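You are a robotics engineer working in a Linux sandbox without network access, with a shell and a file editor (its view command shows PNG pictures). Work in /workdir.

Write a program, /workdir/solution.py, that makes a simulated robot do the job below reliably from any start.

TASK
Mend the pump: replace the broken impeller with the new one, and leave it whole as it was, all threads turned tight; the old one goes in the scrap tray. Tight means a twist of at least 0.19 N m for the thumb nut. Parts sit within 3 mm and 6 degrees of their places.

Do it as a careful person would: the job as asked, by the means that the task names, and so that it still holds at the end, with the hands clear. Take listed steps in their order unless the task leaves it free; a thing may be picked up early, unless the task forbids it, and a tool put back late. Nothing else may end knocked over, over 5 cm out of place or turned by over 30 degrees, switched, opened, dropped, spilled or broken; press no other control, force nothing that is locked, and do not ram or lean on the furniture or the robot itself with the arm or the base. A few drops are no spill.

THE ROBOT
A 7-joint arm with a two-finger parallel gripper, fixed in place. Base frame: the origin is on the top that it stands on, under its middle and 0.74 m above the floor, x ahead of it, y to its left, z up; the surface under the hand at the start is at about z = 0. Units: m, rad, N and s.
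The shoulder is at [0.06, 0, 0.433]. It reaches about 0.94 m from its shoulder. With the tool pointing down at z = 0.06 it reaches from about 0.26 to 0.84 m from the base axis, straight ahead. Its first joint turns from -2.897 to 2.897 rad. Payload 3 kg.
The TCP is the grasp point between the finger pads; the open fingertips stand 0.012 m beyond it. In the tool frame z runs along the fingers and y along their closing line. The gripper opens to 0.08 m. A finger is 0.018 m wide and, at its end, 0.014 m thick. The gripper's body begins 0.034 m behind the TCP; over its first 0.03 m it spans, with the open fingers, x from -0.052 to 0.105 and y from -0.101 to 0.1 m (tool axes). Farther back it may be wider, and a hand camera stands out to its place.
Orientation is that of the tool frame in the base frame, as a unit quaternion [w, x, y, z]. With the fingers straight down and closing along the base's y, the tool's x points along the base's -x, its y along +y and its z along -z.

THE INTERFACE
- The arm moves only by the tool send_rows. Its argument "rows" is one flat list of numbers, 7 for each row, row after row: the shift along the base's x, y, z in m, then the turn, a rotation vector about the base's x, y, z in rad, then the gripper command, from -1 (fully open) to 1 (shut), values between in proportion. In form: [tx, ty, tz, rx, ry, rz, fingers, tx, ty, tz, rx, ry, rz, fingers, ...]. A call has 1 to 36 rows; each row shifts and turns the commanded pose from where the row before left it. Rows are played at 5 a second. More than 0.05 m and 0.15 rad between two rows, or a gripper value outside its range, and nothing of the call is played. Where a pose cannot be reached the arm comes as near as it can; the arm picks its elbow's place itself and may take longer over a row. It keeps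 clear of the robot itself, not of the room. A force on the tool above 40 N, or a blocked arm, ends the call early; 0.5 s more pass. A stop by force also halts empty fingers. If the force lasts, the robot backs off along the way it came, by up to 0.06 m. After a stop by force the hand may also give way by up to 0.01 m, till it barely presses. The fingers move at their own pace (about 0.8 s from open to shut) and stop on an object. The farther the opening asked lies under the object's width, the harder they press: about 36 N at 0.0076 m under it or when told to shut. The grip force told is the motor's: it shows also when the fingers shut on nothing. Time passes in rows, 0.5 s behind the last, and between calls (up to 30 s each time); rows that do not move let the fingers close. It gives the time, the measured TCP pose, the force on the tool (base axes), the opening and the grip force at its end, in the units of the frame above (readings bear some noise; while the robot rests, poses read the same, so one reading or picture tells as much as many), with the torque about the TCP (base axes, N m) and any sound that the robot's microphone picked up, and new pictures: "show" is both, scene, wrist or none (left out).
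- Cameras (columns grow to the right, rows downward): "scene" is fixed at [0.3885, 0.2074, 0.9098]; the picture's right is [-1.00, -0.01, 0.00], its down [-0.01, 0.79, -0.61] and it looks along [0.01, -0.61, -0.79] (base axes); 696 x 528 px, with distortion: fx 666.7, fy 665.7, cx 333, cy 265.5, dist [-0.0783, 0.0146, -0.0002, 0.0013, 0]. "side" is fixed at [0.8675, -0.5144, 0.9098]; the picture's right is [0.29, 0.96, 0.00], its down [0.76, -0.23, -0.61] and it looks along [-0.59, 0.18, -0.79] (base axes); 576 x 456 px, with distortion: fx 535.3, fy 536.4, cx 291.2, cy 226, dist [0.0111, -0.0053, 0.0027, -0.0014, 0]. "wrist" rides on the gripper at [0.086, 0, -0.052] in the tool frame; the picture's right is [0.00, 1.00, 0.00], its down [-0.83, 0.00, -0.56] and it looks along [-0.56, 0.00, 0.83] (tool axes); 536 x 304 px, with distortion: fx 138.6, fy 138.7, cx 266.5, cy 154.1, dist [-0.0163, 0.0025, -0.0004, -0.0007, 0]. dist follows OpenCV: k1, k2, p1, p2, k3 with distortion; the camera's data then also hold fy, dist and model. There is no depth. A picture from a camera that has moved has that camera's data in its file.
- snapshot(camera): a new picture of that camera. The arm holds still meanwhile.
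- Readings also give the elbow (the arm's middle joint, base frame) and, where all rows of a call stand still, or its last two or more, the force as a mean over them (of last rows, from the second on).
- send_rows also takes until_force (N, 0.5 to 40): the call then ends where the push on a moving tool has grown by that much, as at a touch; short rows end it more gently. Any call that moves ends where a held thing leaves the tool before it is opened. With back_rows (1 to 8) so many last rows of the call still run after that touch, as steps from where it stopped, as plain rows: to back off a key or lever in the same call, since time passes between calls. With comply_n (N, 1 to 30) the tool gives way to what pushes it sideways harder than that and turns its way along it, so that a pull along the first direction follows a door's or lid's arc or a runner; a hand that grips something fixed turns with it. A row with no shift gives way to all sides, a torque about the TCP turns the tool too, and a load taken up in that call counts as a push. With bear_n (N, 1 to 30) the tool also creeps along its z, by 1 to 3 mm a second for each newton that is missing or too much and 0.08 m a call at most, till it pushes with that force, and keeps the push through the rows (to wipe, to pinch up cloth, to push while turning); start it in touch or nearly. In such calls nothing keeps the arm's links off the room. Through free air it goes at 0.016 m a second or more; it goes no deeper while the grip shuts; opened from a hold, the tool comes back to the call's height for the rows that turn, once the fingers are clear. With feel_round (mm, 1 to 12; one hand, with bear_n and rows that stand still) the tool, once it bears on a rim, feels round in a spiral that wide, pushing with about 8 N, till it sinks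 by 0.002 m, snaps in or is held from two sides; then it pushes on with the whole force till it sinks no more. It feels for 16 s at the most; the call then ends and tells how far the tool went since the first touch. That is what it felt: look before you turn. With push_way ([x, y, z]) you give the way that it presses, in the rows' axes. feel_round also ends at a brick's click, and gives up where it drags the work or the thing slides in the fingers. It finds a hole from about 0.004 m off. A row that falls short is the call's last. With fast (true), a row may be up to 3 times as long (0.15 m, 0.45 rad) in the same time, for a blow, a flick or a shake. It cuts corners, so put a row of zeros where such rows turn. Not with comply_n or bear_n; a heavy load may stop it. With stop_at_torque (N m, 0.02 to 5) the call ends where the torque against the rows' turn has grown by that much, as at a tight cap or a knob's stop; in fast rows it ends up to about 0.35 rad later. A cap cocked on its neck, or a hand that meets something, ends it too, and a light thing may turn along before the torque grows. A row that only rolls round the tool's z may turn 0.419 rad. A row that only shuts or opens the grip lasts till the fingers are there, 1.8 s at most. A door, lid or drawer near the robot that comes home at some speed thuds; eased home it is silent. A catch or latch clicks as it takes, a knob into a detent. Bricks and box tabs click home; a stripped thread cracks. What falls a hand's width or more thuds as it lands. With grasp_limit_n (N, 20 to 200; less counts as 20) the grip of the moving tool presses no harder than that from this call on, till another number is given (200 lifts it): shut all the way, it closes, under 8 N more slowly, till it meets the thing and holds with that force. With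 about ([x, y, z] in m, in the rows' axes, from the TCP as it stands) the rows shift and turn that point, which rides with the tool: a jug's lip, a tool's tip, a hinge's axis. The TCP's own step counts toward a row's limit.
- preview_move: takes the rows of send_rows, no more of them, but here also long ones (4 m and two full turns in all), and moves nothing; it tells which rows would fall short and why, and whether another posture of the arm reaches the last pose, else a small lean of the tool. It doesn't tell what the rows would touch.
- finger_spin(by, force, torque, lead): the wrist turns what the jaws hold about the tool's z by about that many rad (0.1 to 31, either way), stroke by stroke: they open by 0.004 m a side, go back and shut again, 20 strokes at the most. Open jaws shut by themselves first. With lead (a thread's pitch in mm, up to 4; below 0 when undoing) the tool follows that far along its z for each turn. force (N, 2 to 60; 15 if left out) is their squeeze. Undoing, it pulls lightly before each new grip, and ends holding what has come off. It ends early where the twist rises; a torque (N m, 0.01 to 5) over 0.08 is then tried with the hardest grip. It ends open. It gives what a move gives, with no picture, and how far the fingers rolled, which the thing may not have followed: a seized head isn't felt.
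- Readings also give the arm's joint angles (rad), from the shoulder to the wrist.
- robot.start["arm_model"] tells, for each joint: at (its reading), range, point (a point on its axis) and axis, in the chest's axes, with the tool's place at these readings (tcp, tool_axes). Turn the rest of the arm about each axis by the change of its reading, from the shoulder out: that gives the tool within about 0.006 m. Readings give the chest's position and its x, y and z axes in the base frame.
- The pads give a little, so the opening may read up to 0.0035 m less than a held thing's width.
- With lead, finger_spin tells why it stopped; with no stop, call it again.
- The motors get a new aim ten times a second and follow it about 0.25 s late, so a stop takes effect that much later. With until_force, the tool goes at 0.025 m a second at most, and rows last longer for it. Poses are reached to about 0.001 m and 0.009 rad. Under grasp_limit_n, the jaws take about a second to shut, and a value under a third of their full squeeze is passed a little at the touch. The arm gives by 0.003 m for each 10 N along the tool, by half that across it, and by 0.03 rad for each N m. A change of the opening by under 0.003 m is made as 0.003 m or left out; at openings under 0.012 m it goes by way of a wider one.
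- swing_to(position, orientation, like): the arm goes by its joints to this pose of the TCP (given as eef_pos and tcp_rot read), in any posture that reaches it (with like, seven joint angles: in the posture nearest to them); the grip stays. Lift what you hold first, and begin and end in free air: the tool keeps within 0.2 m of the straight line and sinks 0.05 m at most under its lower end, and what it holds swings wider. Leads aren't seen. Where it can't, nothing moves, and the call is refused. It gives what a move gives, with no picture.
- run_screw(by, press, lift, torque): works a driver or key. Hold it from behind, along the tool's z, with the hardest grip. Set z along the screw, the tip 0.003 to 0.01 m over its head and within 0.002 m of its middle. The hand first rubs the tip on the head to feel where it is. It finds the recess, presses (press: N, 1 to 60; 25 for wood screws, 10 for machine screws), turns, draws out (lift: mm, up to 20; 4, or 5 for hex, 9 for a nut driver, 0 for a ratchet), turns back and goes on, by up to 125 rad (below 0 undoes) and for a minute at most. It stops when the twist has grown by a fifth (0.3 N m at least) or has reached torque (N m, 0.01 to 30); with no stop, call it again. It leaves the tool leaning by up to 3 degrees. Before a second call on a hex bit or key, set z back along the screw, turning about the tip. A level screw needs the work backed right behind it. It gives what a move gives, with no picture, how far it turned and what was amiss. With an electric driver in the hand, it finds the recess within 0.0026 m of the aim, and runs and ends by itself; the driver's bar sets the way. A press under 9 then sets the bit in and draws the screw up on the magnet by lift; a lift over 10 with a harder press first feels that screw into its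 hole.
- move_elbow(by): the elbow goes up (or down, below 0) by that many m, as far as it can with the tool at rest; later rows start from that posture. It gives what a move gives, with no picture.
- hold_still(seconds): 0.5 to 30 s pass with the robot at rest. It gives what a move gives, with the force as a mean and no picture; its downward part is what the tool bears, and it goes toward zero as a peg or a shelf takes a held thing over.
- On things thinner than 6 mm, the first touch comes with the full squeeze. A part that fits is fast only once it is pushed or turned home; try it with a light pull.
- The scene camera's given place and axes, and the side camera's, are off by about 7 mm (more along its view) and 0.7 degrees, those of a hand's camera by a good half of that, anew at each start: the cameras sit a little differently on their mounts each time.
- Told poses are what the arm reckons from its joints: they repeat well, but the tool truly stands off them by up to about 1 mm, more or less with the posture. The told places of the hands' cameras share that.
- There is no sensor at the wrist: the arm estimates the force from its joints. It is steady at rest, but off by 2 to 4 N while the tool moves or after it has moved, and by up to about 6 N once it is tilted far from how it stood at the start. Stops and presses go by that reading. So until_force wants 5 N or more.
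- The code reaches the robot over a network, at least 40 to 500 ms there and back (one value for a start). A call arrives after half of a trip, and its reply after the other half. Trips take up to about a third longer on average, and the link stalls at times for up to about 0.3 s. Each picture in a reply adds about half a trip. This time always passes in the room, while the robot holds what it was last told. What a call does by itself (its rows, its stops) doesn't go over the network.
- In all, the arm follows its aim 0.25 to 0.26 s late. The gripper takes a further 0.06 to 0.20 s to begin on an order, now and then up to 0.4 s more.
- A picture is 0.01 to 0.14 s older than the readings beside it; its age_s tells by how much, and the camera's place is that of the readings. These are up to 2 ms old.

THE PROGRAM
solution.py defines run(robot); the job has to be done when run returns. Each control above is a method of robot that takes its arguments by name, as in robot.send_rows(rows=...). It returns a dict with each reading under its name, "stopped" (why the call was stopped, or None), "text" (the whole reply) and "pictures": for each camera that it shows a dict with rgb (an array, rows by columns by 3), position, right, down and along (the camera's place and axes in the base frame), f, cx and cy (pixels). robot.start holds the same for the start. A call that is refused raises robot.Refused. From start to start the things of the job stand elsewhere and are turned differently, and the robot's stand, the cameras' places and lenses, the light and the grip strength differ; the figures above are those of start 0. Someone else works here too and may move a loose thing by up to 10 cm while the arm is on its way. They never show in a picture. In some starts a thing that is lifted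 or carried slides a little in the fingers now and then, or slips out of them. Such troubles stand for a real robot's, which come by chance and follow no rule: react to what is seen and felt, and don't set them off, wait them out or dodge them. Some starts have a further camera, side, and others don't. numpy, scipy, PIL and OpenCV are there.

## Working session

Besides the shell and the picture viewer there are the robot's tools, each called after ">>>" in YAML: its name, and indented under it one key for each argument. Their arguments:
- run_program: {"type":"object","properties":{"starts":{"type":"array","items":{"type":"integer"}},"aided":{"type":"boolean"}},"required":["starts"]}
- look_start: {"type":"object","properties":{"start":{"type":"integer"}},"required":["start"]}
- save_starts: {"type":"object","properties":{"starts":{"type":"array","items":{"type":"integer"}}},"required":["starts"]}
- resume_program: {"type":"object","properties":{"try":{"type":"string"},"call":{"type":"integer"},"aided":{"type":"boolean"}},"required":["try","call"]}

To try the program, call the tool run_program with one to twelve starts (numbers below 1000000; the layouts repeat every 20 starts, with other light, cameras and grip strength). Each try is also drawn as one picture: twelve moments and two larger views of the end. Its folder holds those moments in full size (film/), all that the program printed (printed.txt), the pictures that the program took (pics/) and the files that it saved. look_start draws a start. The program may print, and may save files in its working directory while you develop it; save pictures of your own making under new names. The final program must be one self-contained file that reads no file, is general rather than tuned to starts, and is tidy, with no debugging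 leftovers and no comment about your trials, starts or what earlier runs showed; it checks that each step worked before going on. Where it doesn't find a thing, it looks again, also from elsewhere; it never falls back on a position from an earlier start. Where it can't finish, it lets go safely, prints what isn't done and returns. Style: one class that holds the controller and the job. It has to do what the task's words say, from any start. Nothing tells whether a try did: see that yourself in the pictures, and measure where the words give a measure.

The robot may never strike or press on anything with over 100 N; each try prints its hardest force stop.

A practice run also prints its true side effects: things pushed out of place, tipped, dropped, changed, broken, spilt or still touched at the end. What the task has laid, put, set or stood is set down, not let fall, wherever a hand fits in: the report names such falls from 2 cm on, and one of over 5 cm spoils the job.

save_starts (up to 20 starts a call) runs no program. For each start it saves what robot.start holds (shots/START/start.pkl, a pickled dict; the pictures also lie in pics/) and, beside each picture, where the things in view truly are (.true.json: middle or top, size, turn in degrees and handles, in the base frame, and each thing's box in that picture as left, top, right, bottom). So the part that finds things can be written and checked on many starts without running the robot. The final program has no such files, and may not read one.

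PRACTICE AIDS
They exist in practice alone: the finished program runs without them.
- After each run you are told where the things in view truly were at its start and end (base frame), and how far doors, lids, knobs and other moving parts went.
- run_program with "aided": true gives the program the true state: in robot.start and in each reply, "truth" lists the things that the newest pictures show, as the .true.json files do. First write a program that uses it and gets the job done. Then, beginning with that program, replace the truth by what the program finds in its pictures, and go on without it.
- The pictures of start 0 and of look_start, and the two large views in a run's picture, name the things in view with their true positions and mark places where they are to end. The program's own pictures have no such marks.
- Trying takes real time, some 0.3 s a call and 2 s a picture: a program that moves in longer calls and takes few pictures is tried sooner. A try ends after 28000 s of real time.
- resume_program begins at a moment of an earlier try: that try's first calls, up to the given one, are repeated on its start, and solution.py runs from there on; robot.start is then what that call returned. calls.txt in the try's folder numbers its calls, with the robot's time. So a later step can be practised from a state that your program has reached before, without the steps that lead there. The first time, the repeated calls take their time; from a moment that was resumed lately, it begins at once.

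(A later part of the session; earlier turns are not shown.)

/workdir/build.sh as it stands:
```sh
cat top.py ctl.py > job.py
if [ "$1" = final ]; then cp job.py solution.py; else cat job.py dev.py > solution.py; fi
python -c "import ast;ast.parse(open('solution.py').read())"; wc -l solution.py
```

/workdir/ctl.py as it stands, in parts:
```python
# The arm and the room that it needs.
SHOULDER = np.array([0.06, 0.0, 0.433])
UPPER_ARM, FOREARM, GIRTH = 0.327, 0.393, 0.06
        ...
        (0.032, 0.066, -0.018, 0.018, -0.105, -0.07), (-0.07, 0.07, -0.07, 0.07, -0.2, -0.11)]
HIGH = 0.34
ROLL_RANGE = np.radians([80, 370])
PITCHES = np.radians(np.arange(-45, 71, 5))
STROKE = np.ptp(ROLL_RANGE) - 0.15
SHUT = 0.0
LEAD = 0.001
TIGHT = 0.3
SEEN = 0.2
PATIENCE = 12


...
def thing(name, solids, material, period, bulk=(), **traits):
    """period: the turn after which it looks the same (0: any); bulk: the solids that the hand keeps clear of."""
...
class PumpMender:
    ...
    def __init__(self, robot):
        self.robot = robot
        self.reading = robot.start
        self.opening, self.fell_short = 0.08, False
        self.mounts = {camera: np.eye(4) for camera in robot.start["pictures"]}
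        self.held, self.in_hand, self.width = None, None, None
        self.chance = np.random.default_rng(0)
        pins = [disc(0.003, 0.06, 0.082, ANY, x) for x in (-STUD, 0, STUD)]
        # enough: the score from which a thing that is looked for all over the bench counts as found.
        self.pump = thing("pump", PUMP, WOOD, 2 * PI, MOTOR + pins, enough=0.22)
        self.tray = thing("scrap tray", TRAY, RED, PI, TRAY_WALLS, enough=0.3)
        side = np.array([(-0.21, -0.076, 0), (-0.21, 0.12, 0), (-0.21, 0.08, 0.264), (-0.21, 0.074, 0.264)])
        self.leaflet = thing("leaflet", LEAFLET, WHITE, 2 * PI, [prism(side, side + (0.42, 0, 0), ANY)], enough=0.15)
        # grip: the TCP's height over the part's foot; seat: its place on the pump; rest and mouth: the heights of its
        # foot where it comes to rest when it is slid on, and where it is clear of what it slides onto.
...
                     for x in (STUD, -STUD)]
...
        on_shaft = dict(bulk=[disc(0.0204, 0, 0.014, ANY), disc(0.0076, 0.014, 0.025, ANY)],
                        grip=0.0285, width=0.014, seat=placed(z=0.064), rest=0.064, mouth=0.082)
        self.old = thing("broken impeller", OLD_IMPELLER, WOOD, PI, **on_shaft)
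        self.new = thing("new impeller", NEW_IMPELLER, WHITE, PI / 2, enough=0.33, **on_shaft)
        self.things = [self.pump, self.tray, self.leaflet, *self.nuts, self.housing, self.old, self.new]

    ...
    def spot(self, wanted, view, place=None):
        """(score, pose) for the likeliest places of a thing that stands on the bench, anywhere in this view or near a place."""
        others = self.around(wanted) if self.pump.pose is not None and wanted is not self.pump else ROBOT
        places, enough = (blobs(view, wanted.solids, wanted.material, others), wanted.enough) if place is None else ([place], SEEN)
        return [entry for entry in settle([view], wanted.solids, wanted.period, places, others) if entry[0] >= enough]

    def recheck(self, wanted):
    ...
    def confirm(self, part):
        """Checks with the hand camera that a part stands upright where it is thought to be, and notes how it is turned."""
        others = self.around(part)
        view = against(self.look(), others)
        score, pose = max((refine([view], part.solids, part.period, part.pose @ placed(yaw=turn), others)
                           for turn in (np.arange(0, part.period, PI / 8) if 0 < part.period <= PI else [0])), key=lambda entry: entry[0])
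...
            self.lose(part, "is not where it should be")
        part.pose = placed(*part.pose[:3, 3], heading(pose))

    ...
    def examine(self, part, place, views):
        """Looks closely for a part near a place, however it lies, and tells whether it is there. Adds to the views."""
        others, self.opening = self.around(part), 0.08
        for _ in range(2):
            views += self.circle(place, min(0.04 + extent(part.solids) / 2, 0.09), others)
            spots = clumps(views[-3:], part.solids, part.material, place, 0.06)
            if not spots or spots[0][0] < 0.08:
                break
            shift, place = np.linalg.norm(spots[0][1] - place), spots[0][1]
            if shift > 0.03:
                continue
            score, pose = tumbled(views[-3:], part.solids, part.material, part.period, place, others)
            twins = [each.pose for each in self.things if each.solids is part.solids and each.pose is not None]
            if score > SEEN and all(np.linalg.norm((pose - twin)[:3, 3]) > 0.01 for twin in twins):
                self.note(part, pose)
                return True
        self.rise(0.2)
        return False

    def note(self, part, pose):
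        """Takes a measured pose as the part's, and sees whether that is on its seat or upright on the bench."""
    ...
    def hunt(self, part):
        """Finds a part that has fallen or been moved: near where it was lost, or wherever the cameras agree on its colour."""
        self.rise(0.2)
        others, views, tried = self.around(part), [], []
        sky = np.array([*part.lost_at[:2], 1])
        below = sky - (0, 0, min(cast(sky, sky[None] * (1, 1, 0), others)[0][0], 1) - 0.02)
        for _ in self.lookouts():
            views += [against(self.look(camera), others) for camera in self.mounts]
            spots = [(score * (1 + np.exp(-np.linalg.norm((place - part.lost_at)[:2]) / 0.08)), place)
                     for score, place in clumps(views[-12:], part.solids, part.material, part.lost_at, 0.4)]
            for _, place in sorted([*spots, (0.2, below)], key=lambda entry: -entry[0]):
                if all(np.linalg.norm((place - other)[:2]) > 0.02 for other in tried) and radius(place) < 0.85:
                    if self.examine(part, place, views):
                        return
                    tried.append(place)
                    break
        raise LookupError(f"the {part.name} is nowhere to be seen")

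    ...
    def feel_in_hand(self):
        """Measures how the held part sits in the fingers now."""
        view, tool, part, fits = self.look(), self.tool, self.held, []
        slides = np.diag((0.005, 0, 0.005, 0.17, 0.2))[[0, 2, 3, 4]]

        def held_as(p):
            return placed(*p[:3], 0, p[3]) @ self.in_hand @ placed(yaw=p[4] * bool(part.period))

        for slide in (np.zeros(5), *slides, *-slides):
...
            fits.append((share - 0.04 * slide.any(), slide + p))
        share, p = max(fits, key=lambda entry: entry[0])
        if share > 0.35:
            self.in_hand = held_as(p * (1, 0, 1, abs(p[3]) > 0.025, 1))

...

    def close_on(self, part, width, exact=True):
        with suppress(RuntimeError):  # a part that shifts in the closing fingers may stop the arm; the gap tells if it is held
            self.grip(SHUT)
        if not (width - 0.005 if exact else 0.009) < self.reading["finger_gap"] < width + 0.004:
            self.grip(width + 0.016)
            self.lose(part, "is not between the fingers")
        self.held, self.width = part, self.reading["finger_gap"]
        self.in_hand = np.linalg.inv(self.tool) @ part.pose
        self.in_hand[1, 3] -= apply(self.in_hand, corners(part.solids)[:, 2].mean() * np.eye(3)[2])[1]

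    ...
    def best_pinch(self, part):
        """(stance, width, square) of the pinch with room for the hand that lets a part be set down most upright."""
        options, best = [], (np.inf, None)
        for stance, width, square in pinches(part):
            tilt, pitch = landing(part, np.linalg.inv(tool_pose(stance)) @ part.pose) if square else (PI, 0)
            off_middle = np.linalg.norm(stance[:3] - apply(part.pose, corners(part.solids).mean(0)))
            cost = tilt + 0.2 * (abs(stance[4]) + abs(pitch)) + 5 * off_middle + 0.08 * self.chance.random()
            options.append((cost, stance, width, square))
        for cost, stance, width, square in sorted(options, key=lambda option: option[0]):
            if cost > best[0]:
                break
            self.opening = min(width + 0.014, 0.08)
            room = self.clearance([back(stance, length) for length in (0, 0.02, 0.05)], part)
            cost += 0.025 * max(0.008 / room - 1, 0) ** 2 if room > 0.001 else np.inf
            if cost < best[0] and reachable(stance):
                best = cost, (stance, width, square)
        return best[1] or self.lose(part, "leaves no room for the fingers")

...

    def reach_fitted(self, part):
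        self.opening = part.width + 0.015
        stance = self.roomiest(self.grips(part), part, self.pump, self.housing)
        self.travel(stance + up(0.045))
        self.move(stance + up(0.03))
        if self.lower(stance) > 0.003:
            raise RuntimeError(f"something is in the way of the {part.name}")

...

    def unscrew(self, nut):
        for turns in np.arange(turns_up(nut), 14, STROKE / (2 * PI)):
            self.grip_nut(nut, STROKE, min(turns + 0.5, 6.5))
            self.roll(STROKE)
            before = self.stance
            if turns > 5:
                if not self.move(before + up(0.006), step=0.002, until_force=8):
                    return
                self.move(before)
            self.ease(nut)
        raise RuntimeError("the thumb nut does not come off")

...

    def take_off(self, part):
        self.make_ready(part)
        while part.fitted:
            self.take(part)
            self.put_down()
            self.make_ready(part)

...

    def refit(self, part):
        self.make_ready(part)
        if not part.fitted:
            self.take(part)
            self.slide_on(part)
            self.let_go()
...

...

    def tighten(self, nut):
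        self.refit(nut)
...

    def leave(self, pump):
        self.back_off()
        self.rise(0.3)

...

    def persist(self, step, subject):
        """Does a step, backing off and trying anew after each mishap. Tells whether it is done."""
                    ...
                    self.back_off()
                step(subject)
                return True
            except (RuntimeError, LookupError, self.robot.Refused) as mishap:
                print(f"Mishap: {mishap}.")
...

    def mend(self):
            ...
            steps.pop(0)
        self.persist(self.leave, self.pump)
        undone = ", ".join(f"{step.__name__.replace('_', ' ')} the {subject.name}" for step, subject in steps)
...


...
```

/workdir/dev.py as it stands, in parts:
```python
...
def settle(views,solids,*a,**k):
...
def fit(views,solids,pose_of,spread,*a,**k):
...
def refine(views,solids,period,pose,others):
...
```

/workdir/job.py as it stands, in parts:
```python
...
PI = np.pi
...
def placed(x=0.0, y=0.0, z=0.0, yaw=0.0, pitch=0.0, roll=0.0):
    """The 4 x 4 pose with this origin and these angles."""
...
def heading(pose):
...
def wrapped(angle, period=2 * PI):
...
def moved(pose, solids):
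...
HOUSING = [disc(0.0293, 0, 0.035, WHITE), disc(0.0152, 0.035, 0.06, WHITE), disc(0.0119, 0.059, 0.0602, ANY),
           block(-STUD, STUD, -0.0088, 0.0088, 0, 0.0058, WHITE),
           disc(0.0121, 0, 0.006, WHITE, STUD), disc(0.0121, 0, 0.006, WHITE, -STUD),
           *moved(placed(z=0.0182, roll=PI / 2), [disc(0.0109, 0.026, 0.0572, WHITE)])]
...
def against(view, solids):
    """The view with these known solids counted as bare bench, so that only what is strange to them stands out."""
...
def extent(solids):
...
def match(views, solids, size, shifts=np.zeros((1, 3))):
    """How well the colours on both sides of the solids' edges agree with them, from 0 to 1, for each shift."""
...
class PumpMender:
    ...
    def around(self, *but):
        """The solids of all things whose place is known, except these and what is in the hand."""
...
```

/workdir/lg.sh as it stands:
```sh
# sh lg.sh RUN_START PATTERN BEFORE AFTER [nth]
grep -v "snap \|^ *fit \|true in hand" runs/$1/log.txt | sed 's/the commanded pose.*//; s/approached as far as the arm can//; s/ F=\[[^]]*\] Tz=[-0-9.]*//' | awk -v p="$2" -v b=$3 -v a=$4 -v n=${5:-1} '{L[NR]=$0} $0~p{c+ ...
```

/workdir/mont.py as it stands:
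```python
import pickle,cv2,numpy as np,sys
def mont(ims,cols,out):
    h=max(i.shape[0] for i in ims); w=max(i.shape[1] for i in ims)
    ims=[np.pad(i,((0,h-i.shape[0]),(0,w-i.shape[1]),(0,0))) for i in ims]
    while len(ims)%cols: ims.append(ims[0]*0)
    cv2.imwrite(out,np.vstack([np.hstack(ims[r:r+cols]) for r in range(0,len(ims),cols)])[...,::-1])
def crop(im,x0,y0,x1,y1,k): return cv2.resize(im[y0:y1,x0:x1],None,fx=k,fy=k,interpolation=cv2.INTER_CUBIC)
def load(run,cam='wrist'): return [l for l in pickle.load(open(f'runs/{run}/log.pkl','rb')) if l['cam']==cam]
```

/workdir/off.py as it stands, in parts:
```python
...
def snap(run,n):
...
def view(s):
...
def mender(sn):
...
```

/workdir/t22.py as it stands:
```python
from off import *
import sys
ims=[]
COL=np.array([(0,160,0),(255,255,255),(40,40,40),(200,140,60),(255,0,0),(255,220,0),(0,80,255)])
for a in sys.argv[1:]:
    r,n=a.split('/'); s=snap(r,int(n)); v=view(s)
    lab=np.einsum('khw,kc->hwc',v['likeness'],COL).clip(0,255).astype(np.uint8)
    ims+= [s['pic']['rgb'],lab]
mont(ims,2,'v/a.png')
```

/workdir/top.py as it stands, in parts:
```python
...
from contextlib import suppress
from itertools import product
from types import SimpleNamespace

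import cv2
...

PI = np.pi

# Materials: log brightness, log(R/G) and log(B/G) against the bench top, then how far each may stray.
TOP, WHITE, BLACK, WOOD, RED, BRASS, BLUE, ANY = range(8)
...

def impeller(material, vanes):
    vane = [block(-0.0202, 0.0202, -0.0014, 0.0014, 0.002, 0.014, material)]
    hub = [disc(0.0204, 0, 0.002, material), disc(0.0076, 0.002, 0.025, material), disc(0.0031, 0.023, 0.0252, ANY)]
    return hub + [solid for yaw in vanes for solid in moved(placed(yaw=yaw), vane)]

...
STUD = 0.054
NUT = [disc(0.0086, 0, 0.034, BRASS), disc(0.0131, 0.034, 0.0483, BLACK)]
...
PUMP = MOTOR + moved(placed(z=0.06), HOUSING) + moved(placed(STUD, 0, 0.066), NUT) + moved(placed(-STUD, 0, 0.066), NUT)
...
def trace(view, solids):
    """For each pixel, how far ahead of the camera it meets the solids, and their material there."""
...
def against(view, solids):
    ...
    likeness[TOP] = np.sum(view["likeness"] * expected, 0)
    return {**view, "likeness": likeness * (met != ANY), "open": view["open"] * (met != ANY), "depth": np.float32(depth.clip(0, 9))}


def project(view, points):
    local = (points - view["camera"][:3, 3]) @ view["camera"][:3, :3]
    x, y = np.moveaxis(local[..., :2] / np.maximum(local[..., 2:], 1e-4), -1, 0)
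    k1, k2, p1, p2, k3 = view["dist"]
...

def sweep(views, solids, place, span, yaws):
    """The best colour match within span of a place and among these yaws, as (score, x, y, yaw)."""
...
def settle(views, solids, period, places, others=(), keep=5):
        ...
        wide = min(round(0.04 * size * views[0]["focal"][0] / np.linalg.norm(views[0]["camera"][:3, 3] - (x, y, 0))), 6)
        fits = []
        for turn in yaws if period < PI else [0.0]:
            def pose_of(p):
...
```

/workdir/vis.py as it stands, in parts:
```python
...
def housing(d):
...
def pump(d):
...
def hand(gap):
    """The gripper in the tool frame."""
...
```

View /workdir/runs/028_start107/film.png

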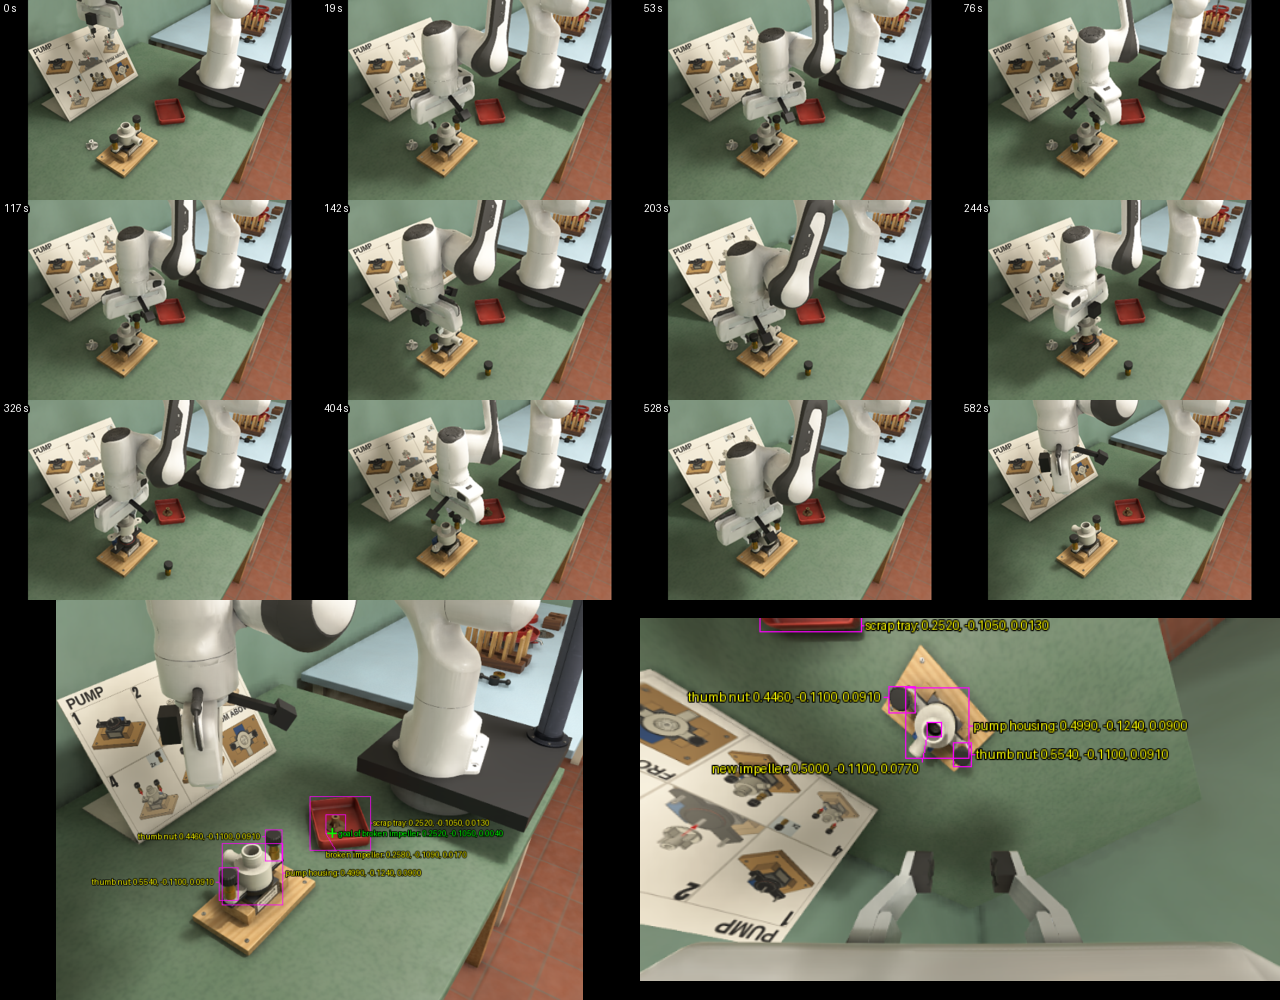

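```bash
cd /workdir && sed -n '211,243p' runs/028_start107/log.txt | grep -v "^ *fit " | sed 's/the commanded pose.*//; s/ F=\[[^]]*\] Tz=[-0-9.]*//' | cut -c1-150; sh lg.sh 028_start107 "^> refit housing" 0 28 | cut -c1-150; grep -n "snap" runs/028_start107/log.txt | awk -F: '$1>228 && $1<245 || $1>325 && $1<370'
```

```text
> take_off housing
#133 send11  t=237.0 p=[0.4999, -0.1113, 0.1377] y=270 pi=0 q=[ 0.3  2.5 -0.4  0.3 -1.5] gap=0.0732 
#134 send1  t=237.8 p=[0.4983, -0.1111, 0.1223] y=270 pi=-0 q=[ 0.3  2.5 -0.5  0.2 -1.5] gap=0.0732 
#135 send10 {'until_force': 6} t=240.4 p=[0.4993, -0.1112, 0.0931] y=270 pi=-0 q=[ 0.2  2.5 -0.5  0.2 -1.4] gap=0.0732 
#136 send1  t=241.9 p=[0.4993, -0.1112, 0.0931] y=270 pi=-0 q=[ 0.2  2.5 -0.5  0.2 -1.4] gap=0.0576 
#137 send9 {'until_force': 15} t=244.3 p=[0.4987, -0.1106, 0.1351] y=270 pi=-0 q=[ 0.3  2.5 -0.4  0.3 -1.5] gap=0.0576 
> put_down 
> feel_in_hand 
#138 snap wrist
      true in hand [-15.  -0.   3.] tilt 0
      in_hand [-0.3 -0.  33.3] [-0.01  0.   -1.  ]
#139 snap scene
      true in hand [-15.  -0.   3.] tilt 0
#140 snap wrist
      true in hand [-15.  -0.   3.] tilt 0
#141 send18  t=250.0 p=[0.3692, 0.1089, 0.0534] y=252 pi=-0 q=[-0.2  2.8 -0.5 -0.2 -0.5] gap=0.0576 
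#142 send1  t=250.7 p=[0.3689, 0.1092, 0.0457] y=252 pi=-0 q=[-0.2  2.7 -0.5 -0.2 -0.5] gap=0.0576 
#143 send7 {'until_force': 6} t=252.6 p=[0.3687, 0.1094, 0.033] y=252 pi=-0 q=[-0.2  2.7 -0.5 -0.3 -0.5] gap=0.0576 stopped in row 6: the force on the
#144 send3 {'until_force': 6} t=253.7 p=[0.3691, 0.1095, 0.0331] y=252 pi=-0 q=[-0.2  2.7 -0.5 -0.3 -0.5] gap=0.0576 stopped in row 2: the force on th
#145 send1  t=254.8 p=[0.3689, 0.1096, 0.033] y=252 pi=-0 q=[-0.2  2.7 -0.5 -0.3 -0.5] gap=0.0736 
#146 send3  t=256.0 p=[0.3686, 0.109, 0.0778] y=252 pi=-0 q=[-0.2  2.8 -0.5 -0.2 -0.5] gap=0.0736 
#147 snap wrist
      settle 7 ['0.43(0.3686,0.1101,0.0000,161.5)']
> scrap broken impeller
> refit housing
> pick_up housing
#180 send10  t=310.5 p=[0.3689, 0.1092, 0.0777] y=251 pi=0 q=[-0.2  2.8 -0.8 -0.1 -0.2] gap=0.08 
      settle 7 ['0.33(0.3222,0.1416,0.0000,-17.9)']
#182 send4  t=312.4 p=[0.3229, 0.1417, 0.0777] y=252 pi=0 q=[-0.4  2.8 -0.7 -0.2 -0.1] gap=0.08 
#183 send1  t=313.2 p=[0.3219, 0.1411, 0.0624] y=253 pi=-0 q=[-0.4  2.8 -0.7 -0.3 -0.2] gap=0.08 
#184 send10 {'until_force': 6} t=315.8 p=[0.3221, 0.1426, 0.0324] y=252 pi=0 q=[-0.4  2.8 -0.7 -0.4 -0.2] gap=0.08 
> confirm housing
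      refine 0.29 [-0.1  0.7 -0.4] (0.3221,0.1423,-0.0004,-17.7) tilt 0
#186 send1  t=318.0 p=[0.3219, 0.1425, 0.0323] y=252 pi=0 q=[-0.4  2.8 -0.7 -0.4 -0.2] gap=0.0576 
#187 send4 {'until_force': 15} t=319.4 p=[0.3218, 0.1424, 0.0518] y=252 pi=0 q=[-0.4  2.8 -0.7 -0.3 -0.2] gap=0.0576 
> slide_on housing
#188 send30  t=326.3 p=[0.4994, -0.1128, 0.1328] y=90 pi=-0 q=[-0.2  2.5  0.3  0.2  1.1] gap=0.0568 
> feel_in_hand 
      in_hand [-1.1  0.  32.3] [ 0. -0. -1.]
#190 send2  t=328.0 p=[0.4987, -0.1083, 0.1316] y=99 pi=0 q=[-0.1  2.5  0.3  0.2  1. ] gap=0.0568 
#191 send15 {'until_force': 6} t=331.8 p=[0.4986, -0.1101, 0.0922] y=99 pi=0 q=[-0.1  2.5  0.3  0.1  1. ] gap=0.0568 stopped in row 15: the force on t
#192 send2 {'until_force': 6} t=332.9 p=[0.4988, -0.1101, 0.0921] y=99 pi=0 q=[-0.1  2.5  0.3  0.2  1. ] gap=0.0568 stopped in row 2: the force on the
#193 send1  t=334.1 p=[0.4987, -0.11, 0.0921] y=99 pi=0 q=[-0.1  2.5  0.3  0.2  1. ] gap=0.074 
#194 send4  t=335.5 p=[0.4983, -0.1101, 0.137] y=99 pi=0 q=[-0.1  2.5  0.2  0.2  1. ] gap=0.074 
> confirm housing
      refine 0.36 [-1.1  0.6  0.5] (0.4979,-0.1105,0.0603,179.9) tilt 0
> tighten thumb nut
> refit thumb nut
> pick_up thumb nut
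#196 send22  t=342.2 p=[0.4986, 0.0479, 0.093] y=225 pi=0 q=[ 0.1  2.5 -0.4  0.1 -0.4] gap=0.0488 
      settle 2 ['0.52(0.4979,0.0473,0.0000,0.0)']
#198 send1  t=343.7 p=[0.4979, 0.0474, 0.093] y=225 pi=-0 q=[ 0.1  2.5 -0.4  0.1 -0.4] gap=0.0488 
#199 send1  t=344.4 p=[0.4979, 0.0473, 0.0778] y=225 pi=-0 q=[ 0.1  2.5 -0.4  0.1 -0.4] gap=0.0488 
231:#139 snap scene
233:#140 snap wrist
241:#147 snap wrist
330:#181 snap wrist
336:#185 snap wrist
343:#189 snap wrist
361:#195 snap wrist
367:#197 snap wrist
```

```bash
cd /workdir && cat > t30.py <<'E'
from off import *
import glob,re
from multiprocessing import Pool
cv2.setNumThreads(1)
def cases():
    out=[]
    for f in sorted(glob.glob('runs/02[5678]*/log.txt')):
        ls=open(f).read().split('\n'); ctx=''
        for i,l in enumerate(ls):
            if l.startswith('> ') and 'feel' not in l and 'confirm' not in l: ctx=l.split()[1]
            if 'snap wrist' in l:
                n=int(re.match(r'#(\d+)',l)[1])
                if ls[i-1].startswith('> confirm housing'): out.append((f[5:-8],n,'confirm '+ctx))
                elif ls[i+1].startswith('      settle 7'): out.append((f[5:-8],n,'recheck'))
    return out
def one(c):
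    s=snap(c[0],c[1]); m=mender(s); v=view(s)
    t=[t for t in s['truth'] if t['name']=='pump housing']
    if not t or t[0]['tilt']>3: return None
    t=t[0]; P=placed(*t['centre'][:2],t['foot_top_z'][0],np.radians(t['yaw']))@placed(y=0.014)
    o=m.around(m.housing); r=[]
    for turn in (0,PI):
        Q=P@placed(yaw=turn)
        if c[2]=='recheck':
            po=lambda p: Q@placed(p[0],p[1],0,p[2])
            p,sh=fit([v],HOUSING,po,(.013,.013,.1),(6,3,2,1.5,1.5),o); R=po(p); va=v
        else:
            va=against(v,o); sc,R=refine([va],HOUSING,2*PI,Q,o); sh=sc/match([va],moved(R,HOUSING),extent(HOUSING))[0]
        r+=[sh,match([va],moved(R,HOUSING),extent(HOUSING))[0]]
    return c,r
if __name__=='__main__':
    with Pool(2) as p: R=[r for r in p.map(one,cases()) if r]
    pickle.dump(R,open('v/flip.pkl','wb'))
    for k in sorted({r[0][2] for r in R}):
        A=np.array([r[1] for r in R if r[0][2]==k]); q=[0,5,25,50]
        print(k,len(A),'share ratio',np.percentile(A[:,0]/A[:,2],q).round(2),'colour ratio',np.percentile(A[:,1]/A[:,3],q).round(2),'both',np.percentile(A[:,0]*A[:,1]/A[:,2]/A[:,3],q).round(2))
    for c,r in sorted(R,key=lambda e:e[1][0]*e[1][1]/e[1][2]/e[1][3])[:8]: print(c,np.round(r,2))
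E
time python t30.py
```

```text
confirm pick_up 51 share ratio [1.05 1.08 1.13 1.17] colour ratio [1.   1.01 1.02 1.03] both [1.06 1.09 1.15 1.22]
confirm slide_on 46 share ratio [1.   1.03 1.1  1.13] colour ratio [1.02 1.02 1.06 1.07] both [1.02 1.07 1.18 1.21]
recheck 116 share ratio [1.01 1.1  1.12 1.13] colour ratio [1.01 1.02 1.03 1.04] both [1.02 1.14 1.18 1.18]
('027_start82', 302, 'confirm slide_on') [0.58 0.77 0.59 0.76]
('027_start92', 209, 'recheck') [0.67 0.85 0.66 0.84]
('027_start97', 207, 'confirm slide_on') [0.67 0.76 0.66 0.74]
('027_start92', 248, 'recheck') [0.63 0.87 0.61 0.86]
('027_start92', 262, 'confirm slide_on') [0.59 0.78 0.58 0.76]
('027_start97', 193, 'recheck') [0.69 0.87 0.67 0.86]
('027_start82', 288, 'recheck') [0.61 0.78 0.59 0.76]
('027_start97', 197, 'confirm pick_up') [0.68 0.8  0.65 0.79]
real	2m14.090s
user	3m49.981s
sys	0m4.902s
```

```bash
cd /workdir && python t22.py 027_start82/302 027_start92/209 028_start107/181 028_start107/195
```

```text
(no output)
```

View /workdir/v/a.png

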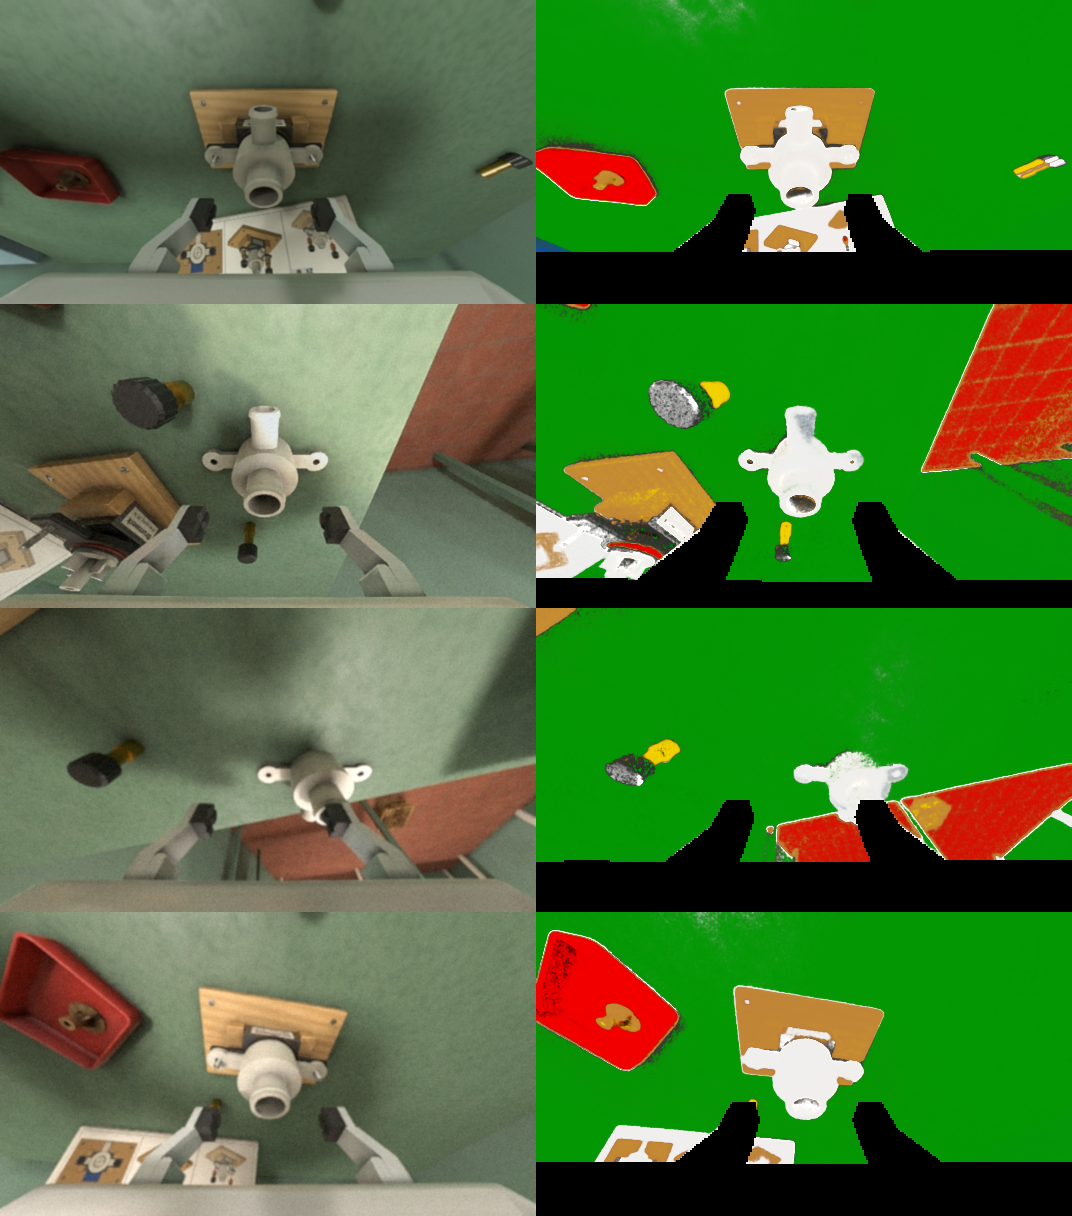

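```bash
cd /workdir && python - <<'E'
s=open('top.py').read()
a='''def sweep(views'''
b='''def right_way_round(views, solids, pose):
    """This pose or its half turn, whichever agrees better with the pixels in which the two differ."""
    poses, votes = (pose, pose @ placed(yaw=PI)), np.zeros(2)
    for view in views:
        met = np.array([trace(view, moved(each, solids))[1] for each in poses])
        telling = (met[0] != met[1]) & (met.max(0) < ANY)
        votes += np.take_along_axis(view["likeness"][:, telling], met[:, telling], 0).sum(1)
    return poses[votes.argmax()]


def sweep(views'''
assert s.count(a)==1; open('top.py','w').write(s.replace(a,b))
E
sh build.sh; cat > t31.py <<'E'
from off import *
from t30 import cases
import glob,re,time
from multiprocessing import Pool
cv2.setNumThreads(1)
def votes(views,solids,pose):
    poses, votes = (pose, pose @ placed(yaw=PI)), np.zeros(2)
    for view in views:
        met = np.array([trace(view, moved(each, solids))[1] for each in poses])
        telling = (met[0] != met[1]) & (met.max(0) < ANY)
        votes += np.take_along_axis(view["likeness"][:, telling], met[:, telling], 0).sum(1)
    return votes
def one(c):
    s=snap(c[0],c[1]); m=mender(s); v=view(s)
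    t=[t for t in s['truth'] if t['name']=='pump housing']
    if not t or t[0]['tilt']>3: return None
    t=t[0]; P=placed(*t['centre'][:2],t['foot_top_z'][0],np.radians(t['yaw']))@placed(y=0.014)
    if c[2]=='pump':
        P[2,3]=0; V=[view(snap(c[0],n)) for n in c[3]]
        return c,votes(V,PUMP,placed(.002,-.002)@P)
    if c[2]!='recheck': v=against(v,m.around(m.housing))
    return c,votes([v],HOUSING,P)
def pumps():
    out=[]
    for f in sorted(glob.glob('runs/02[5678]*/log.txt')):
        ls=open(f).read().split('\n'); k=[i for i,l in enumerate(ls) if l.startswith('      fit')][0]
        ns=[int(re.match(r'#(\d+)',l)[1]) for l in ls[:k] if 'snap wrist' in l][-6:]
        out+=[(f[5:-8],ns[0],'pump',ns),(f[5:-8],ns[0],'pump',ns[:1])]
    return out
if __name__=='__main__':
    with Pool(2) as p: R=[r for r in p.map(one,cases()+pumps()) if r]
    key=lambda c:c[2]+(str(len(c[3])) if len(c)>3 else '')
    for k in sorted({key(r[0]) for r in R}):
        A=np.array([r[1] for r in R if key(r[0])==k]); q=[0,5,25,50]
        print(k,len(A),'ratio',np.percentile(A[:,0]/(A[:,1]+1e-3),q).round(2),'votes',np.percentile(A[:,0],q).round(0))
    for c,r in sorted(R,key=lambda e:e[1][0]/(e[1][1]+1e-3))[:8]: print(c,np.round(r,1))
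E
time python t31.py
```

```text
1325 solution.py
confirm pick_up 51 ratio [  3.22  24.03 195.02 320.9 ] votes [ 664.  962. 1145. 1233.]
confirm slide_on 46 ratio [ 4.25 14.78 24.03 57.45] votes [408. 459. 528. 564.]
pump1 48 ratio [ 3.48  4.08  7.51 11.2 ] votes [215. 224. 276. 310.]
pump6 48 ratio [ 6.3   7.42  9.02 11.35] votes [4292. 4358. 4722. 4880.]
recheck 116 ratio [  7.27  23.85 134.14 233.57] votes [471. 546. 627. 686.]
('027_start82', 292, 'confirm pick_up') [664.  206.2]
('026_start78', 10, 'pump', [10]) [217.5  62.6]
('026_start72', 9, 'pump', [9]) [270.   72.9]
('028_start103', 8, 'pump', [8]) [274.8  67.6]
('027_start98', 8, 'pump', [8]) [222.2  54.2]
('028_start107', 195, 'confirm slide_on') [408.2  96. ]
('028_start98', 8, 'pump', [8]) [227.2  50.5]
('025_start65', 10, 'pump', [10]) [239.3  43.6]
real	6m13.653s
user	11m48.825s
sys	0m12.815s
```

```bash
cd /workdir && python - <<'E'
s=open('ctl.py').read()
def rep(a,b):
    global s
    assert s.count(a)==1,(a,s.count(a)); s=s.replace(a,b)
rep('''        return [entry for entry in settle([view], wanted.solids, wanted.period, places, others) if entry[0] >= enough]
''','''        found = settle([view], wanted.solids, wanted.period, places, others)
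        return [(score, right_way_round([view], wanted.solids, pose)) for score, pose in found if score >= enough]
''')
rep('''        if score < 0.75 * SEEN or np.linalg.norm((pose - part.pose)[:3, 3]) > 0.005 or pose[2, 2] < 0.98:
''','''        askew = part is self.housing and abs(wrapped(heading(right_way_round([view], HOUSING, pose)) - heading(part.pose))) > 0.15
        if score < 0.75 * SEEN or np.linalg.norm((pose - part.pose)[:3, 3]) > 0.005 or pose[2, 2] < 0.98 or askew:
''')
rep("                self.note(part, pose)\n","                self.note(part, right_way_round(views[-3:], part.solids, pose))\n")
open('ctl.py','w').write(s)
E
sh build.sh; grep -l "crack" runs/02*/log.txt | wc -l; grep -ho "heard: .*" runs/02[58]*/log.txt | sed 's/|.*//' | sort | uniq -c; python - <<'E'
from off import *
s=snap('028_start107',181); m=mender(s)
print([(round(a,2),np.round(P[:2,3],3),round(np.degrees(heading(P)))) for a,P in m.spot(m.housing,view(s),m.housing.pose[:2,3])],[t for t in s['truth'] if 'hous' in t['name']])
E
python t27.py 028; grep -c "^> reach\|^> confirm new" runs/028*/log.txt | tr '\n' ' '
```

```text
1327 solution.py
0
      3 heard: thud
[(np.float64(0.33), array([0.322, 0.142]), 162)] [{'name': 'pump housing', 'centre': [0.327, 0.156, 0.03], 'size': [0.132, 0.086, 0.06], 'yaw': 162.0, 'tilt': 0, 'foot_top_z': [0.0, 0.06]}]
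028_start100 imp dyaw 2.0 [0. 0. 0.] old-housing 0.0 housing 0.0 [0. 0. 0.]
028_start101 imp dyaw -1.0 [0. 0. 0.] old-housing 0.0 housing 0.0 [1. 0. 0.]
028_start103 imp dyaw -3.0 [0. 0. 0.] old-housing 0.0 housing 0.0 [ 0. -1.  0.]
028_start107 imp dyaw 1.0 [0. 0. 0.] old-housing 0.0 housing -180.0 [ -1. -28.   0.]
028_start109 imp dyaw 1.0 [0. 1. 0.] old-housing 0.0 housing 0.0 [-1.  1.  0.]
028_start112 imp dyaw 3.0 [-1.  0.  0.] old-housing 0.0 housing 0.0 [-1.  1.  0.]
028_start115 imp dyaw 0.0 [ 0. -1.  0.] old-housing 0.0 housing 0.0 [-1. -1.  0.]
028_start116 imp dyaw -1.0 [0. 0. 0.] old-housing 0.0 housing 0.0 [0. 0. 0.]
028_start119 imp dyaw 2.0 [ 0. -1.  0.] old-housing 0.0 housing 0.0 [0. 1. 0.]
028_start82 imp dyaw 1.0 [0. 1. 0.] old-housing 0.0 housing 0.0 [-1.  1.  0.]
028_start86 imp dyaw -1.0 [ 0. -1.  0.] old-housing 0.0 housing 0.0 [-1.  0.  0.]
028_start98 imp dyaw -1.0 [0. 0. 0.] old-housing 0.0 housing 0.0 [-1.  1.  0.]
runs/028_start100/log.txt:2 runs/028_start101/log.txt:2 runs/028_start103/log.txt:2 runs/028_start107/log.txt:2 runs/028_start109/log.txt:2 runs/028_start112/log.txt:2 runs/028_start115/log.txt:2 runs/028_start116/log.txt:2 runs/028_start119/log.txt:2 runs/028_start82/log.txt:2 runs/028_start86/log.txt:2 runs/028_start98/log.txt:3 
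```

```bash
cd /workdir && sh build.sh final && (python -m pyflakes solution.py 2>&1 | head; awk 'length>132{print FILENAME":"FNR": "length}' top.py ctl.py | tr '\n' ' '); python - <<'E'
import ast,re
s=open('solution.py').read(); t=ast.parse(s)
names=[n.name for n in ast.walk(t) if isinstance(n,(ast.FunctionDef,ast.ClassDef))]+[x.id for n in t.body if isinstance(n,ast.Assign) for tg in n.targets for x in ast.walk(tg) if isinstance(x,ast.Name)]
print([n for n in names if len(re.findall(r'\b'+n+r'\b',s))<2])
for f in ast.walk(t):
    if isinstance(f,ast.FunctionDef):
        used={n.id for n in ast.walk(f) if isinstance(n,ast.Name) and isinstance(n.ctx,ast.Load)}
        st={n.id for n in ast.walk(f) if isinstance(n,ast.Name) and isinstance(n.ctx,ast.Store)}|{a.arg for a in f.args.args}
        if st-used-{'_','self'}: print(f.name,st-used-{'_','self'})
E
awk 'length>132{print FILENAME":"FNR": "$0}' top.py ctl.py; tail -c 200 top.py | cat -A | tail -4
```

```text
1241 solution.py
python3.13: No module named pyflakes
top.py:334: 134 top.py:391: 135 ctl.py:136: 139 ctl.py:173: 133 ctl.py:367: 138 ctl.py:377: 159 ctl.py:513: 144 ['__init__']
leave {'pump'}
top.py:334:             p, share = fit(views, solids, pose_of, (size / 10, size / 10, 0.1), (max(3, 2 * wide), max(2, wide), 2, 1.5, 1.5), others)
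top.py:391:                 pose = max((shifted(pose @ placed(0, 0, 0, *turn), size * angle / 8) for turn in turns), key=lambda entry: entry[0])[1]
ctl.py:136:             on_pads, swept = y[(abs(x) < 0.005) & (abs(z - 0.002) < 0.0065)], outer[(abs(outer[:, 0]) < 0.012) & (outer[:, 2] < 0.0135), 1]
ctl.py:173:         self.housing = thing("housing", HOUSING, WHITE, 2 * PI, grip=0.0325, width=0.058, seat=placed(z=0.06), rest=0.06, mouth=0.09)
ctl.py:367:                            for turn in (np.arange(0, part.period, PI / 8) if 0 < part.period <= PI else [0])), key=lambda entry: entry[0])
ctl.py:377:         for swing, reach, roll in ((0, 0.45, 4.0), (0.55, 0.42, 2.3), (-0.55, 0.42, 5.5), (0, 0.62, 3.1), (0, 0.33, 6.2), (1.1, 0.42, 3.1), (-1.1, 0.42, 3.1)):
ctl.py:513:             p, share = fit([view], part.solids, lambda p: tool @ held_as(slide + p), (0.003, 0.0005, 0.001, 0.03, 0.15), (6, 4, 3, 2, 1.5, 1.5))
            found.append(refine(views, solids, period, pose @ centre, others))$
    return max(found, key=lambda entry: entry[0])$
$
$
```

```bash
cd /workdir && cp top.py top_v4.py && cp ctl.py ctl_v8.py && python - <<'E'
import re
s=open('top.py').read()
def rep(a,b,n=1):
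    global s
    assert s.count(a)==n,(a,s.count(a)); s=s.replace(a,b)
rep("from itertools import product\n","from itertools import product\nfrom operator import itemgetter\n")
rep("PI = np.pi\n","PI = np.pi\nby_score = itemgetter(0)\n")
s=s.replace("key=lambda entry: entry[0]","key=by_score").replace("key=lambda entry: -entry[0]","key=by_score, reverse=True")
rep('''        fits = []
        for turn in yaws if period < PI else [0.0]:''','''        reaches, fits = (max(3, 2 * wide), max(2, wide), 2, 1.5, 1.5), []
        for turn in yaws if period < PI else [0.0]:''')
rep("(size / 10, size / 10, 0.1), (max(3, 2 * wide), max(2, wide), 2, 1.5, 1.5), others)","(size / 10, size / 10, 0.1), reaches, others)")
rep('''    return {**view, "likeness": likeness * (met != ANY), "open": view["open"] * (met != ANY), "depth": np.float32(depth.clip(0, 9))}
''','''    known = met != ANY
    return {**view, "likeness": likeness * known, "open": view["open"] * known, "depth": np.float32(depth.clip(0, 9))}
''')
rep('''def project(view, points):
''','''def project(view, points):
    """The pixels at which the view shows these points."""
''')
rep('''def impeller(material, vanes):
''','''def impeller(material, vanes):
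    """A disc and a hub, with a pair of opposite vanes at each of these yaws."""
''')
open('top.py','w').write(s)

s=open('ctl.py').read()
s=s.replace("key=lambda entry: entry[0]","key=by_score").replace("key=lambda entry: -entry[0]","key=by_score, reverse=True").replace("key=lambda option: option[0])","key=by_score)")
rep('''# The arm and the room that it needs.
''','''# The arm, its stand, and the boxes in the tool frame that the gripper's body and the hand camera fill.
''')
rep('''HIGH = 0.34
ROLL_RANGE = np.radians([80, 370])
PITCHES = np.radians(np.arange(-45, 71, 5))
STROKE = np.ptp(ROLL_RANGE) - 0.15
SHUT = 0.0
LEAD = 0.001
TIGHT = 0.3
SEEN = 0.2
PATIENCE = 12
''','''HIGH = 0.34  # the hand passes over everything at this height
ROLL_RANGE = np.radians([80, 370])  # the hand's yaw, counted from the arm's bearing
PITCHES = np.radians(np.arange(-45, 71, 5))
STROKE = np.ptp(ROLL_RANGE) - 0.15
SHUT = 0.0
LEAD = 0.001  # a nut's travel in one turn
TIGHT = 0.3  # N m, with a margin over the 0.19 that is asked for
SEEN = 0.2  # the score from which a thing counts as seen at a given place
PATIENCE = 12  # mishaps in one step before it is given up
# Points of view round the pump: swing of the arm, reach and roll of the hand.
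LOOKOUTS = [(0, 0.45, 4.0), (0.55, 0.42, 2.3), (-0.55, 0.42, 5.5), (0, 0.62, 3.1), (0, 0.33, 6.2),
            (1.1, 0.42, 3.1), (-1.1, 0.42, 3.1)]
''')
rep("in ((0, 0.45, 4.0), (0.55, 0.42, 2.3), (-0.55, 0.42, 5.5), (0, 0.62, 3.1), (0, 0.33, 6.2), (1.1, 0.42, 3.1), (-1.1, 0.42, 3.1)):","in LOOKOUTS:")
rep('''            on_pads, swept = y[(abs(x) < 0.005) & (abs(z - 0.002) < 0.0065)], outer[(abs(outer[:, 0]) < 0.012) & (outer[:, 2] < 0.0135), 1]
''','''            on_pads = y[(abs(x) < 0.005) & (abs(z - 0.002) < 0.0065)]
            swept = outer[(abs(outer[:, 0]) < 0.012) & (outer[:, 2] < 0.0135), 1]
''')
rep('''        self.nuts = [thing("thumb nut", NUT, BRASS, 0, grip=0.048, width=0.025, seat=placed(x, 0, 0.066), rest=0.072, mouth=0.078)
                     for x in (STUD, -STUD)]
        self.housing = thing("housing", HOUSING, WHITE, 2 * PI, grip=0.0325, width=0.058, seat=placed(z=0.06), rest=0.06, mouth=0.09)
''','''        self.nuts = [thing("thumb nut", NUT, BRASS, 0, grip=0.048, width=0.025,
                           seat=placed(x, 0, 0.066), rest=0.072, mouth=0.078) for x in (STUD, -STUD)]
        self.housing = thing("housing", HOUSING, WHITE, 2 * PI, grip=0.0325, width=0.058,
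                             seat=placed(z=0.06), rest=0.06, mouth=0.09)
''')
rep('''        score, pose = max((refine([view], part.solids, part.period, part.pose @ placed(yaw=turn), others)
                           for turn in (np.arange(0, part.period, PI / 8) if 0 < part.period <= PI else [0])), key=by_score)
''','''        turns = np.arange(0, part.period, PI / 8) if 0 < part.period <= PI else [0]
        score, pose = max((refine([view], part.solids, part.period, part.pose @ placed(yaw=turn), others) for turn in turns),
                          key=by_score)
''')
rep('''        slides = np.diag((0.005, 0, 0.005, 0.17, 0.2))[[0, 2, 3, 4]]
''','''        slides, spread = np.diag((0.005, 0, 0.005, 0.17, 0.2))[[0, 2, 3, 4]], (0.003, 0.0005, 0.001, 0.03, 0.15)
''')
rep("held_as(slide + p), (0.003, 0.0005, 0.001, 0.03, 0.15), (6","held_as(slide + p), spread, (6")
rep('''    def leave(self, pump):
''','''    def leave(self):
''')
rep('''    def persist(self, step, subject):''','''    def persist(self, step, *subject):''')
rep("                step(subject)\n","                step(*subject)\n")
rep("self.persist(self.leave, self.pump)","self.persist(self.leave)")
rep("(RuntimeError, LookupError, self.robot.Refused)","(RuntimeError, LookupError, ValueError, self.robot.Refused)")
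for name,doc in (("close_on(self, part, width, exact=True)","Shuts the fingers on a part, and checks by their gap that it is between them."),
                 ("reach_fitted(self, part)","Brings the open fingers round a part that is on the pump."),
                 ("unscrew(self, nut)","Turns a nut off in long strokes, trying after each of the last ones whether it lifts."),
                 ("take_off(self, part)","Takes a part off the pump and stands it on the bench."),
                 ("refit(self, part)","Puts a part on its place on the pump, and checks that it sits there."),
                 ("tighten(self, nut)","Puts a nut on its stud and turns it down tight.")):
    rep(f"    def {name}:\n",f'    def {name}:\n        """{doc}"""\n')
rep('''        with suppress(RuntimeError):  # a part that shifts in the closing fingers may stop the arm; the gap tells if it is held
''','''        with suppress(RuntimeError):  # a part that shifts in the closing fingers may stop the arm
''')
open('ctl.py','w').write(s)
E
sh build.sh final; awk 'length>130{print FILENAME":"FNR": "length}' top.py ctl.py; grep -n "by_score" solution.py | cut -c1-170; grep -n "#" solution.py | cut -c1-150
```

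```text
1258 solution.py
ctl.py:356: 131
ctl.py:450: 132
ctl.py:531: 132
ctl.py:738: 131
17:by_score = itemgetter(0)
341:        share, pose = max(fits, key=by_score)
343:    return sorted(found, key=by_score, reverse=True)
362:    return sorted(zip(score[peaks], grid[peaks]), key=by_score, reverse=True)
393:        for _, pose in sorted(tries, key=by_score, reverse=True)[:2]:
396:                pose = max((shifted(pose @ placed(0, 0, 0, *turn), size * angle / 8) for turn in turns), key=by_score)[1]
398:    return max(found, key=by_score)
773:                          key=by_score)
795:                wanted.pose = max(found, key=by_score)[1]
865:            for _, place in sorted([*spots, (0.2, below)], key=by_score, reverse=True):
921:        share, p = max(fits, key=by_score)
1010:        for cost, stance, width, square in sorted(options, key=by_score):
19:# Materials: log brightness, log(R/G) and log(B/G) against the bench top, then how far each may stray.
139:# The things of the job. Each stands on its own z = 0; the pump's x runs through both studs.
401:# The arm, its stand, and the boxes in the tool frame that the gripper's body and the hand camera fill.
408:HIGH = 0.34  # the hand passes over everything at this height
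409:ROLL_RANGE = np.radians([80, 370])  # the hand's yaw, counted from the arm's bearing
413:LEAD = 0.001  # a nut's travel in one turn
414:TIGHT = 0.3  # N m, with a margin over the 0.19 that is asked for
415:SEEN = 0.2  # the score from which a thing counts as seen at a given place
416:PATIENCE = 12  # mishaps in one step before it is given up
417:# Points of view round the pump: swing of the arm, reach and roll of the hand.
568:        # enough: the score from which a thing that is looked for all over the bench counts as found.
573:        # grip: the TCP's height over the part's foot; seat: its place on the pump; rest and mouth: the heights of its
574:        # foot where it comes to rest when it is slid on, and where it is clear of what it slides onto.
585:    # Moving
740:    # Seeing
944:    # Handling
955:        with suppress(RuntimeError):  # a part that shifts in the closing fingers may stop the arm
1152:    # The job
```

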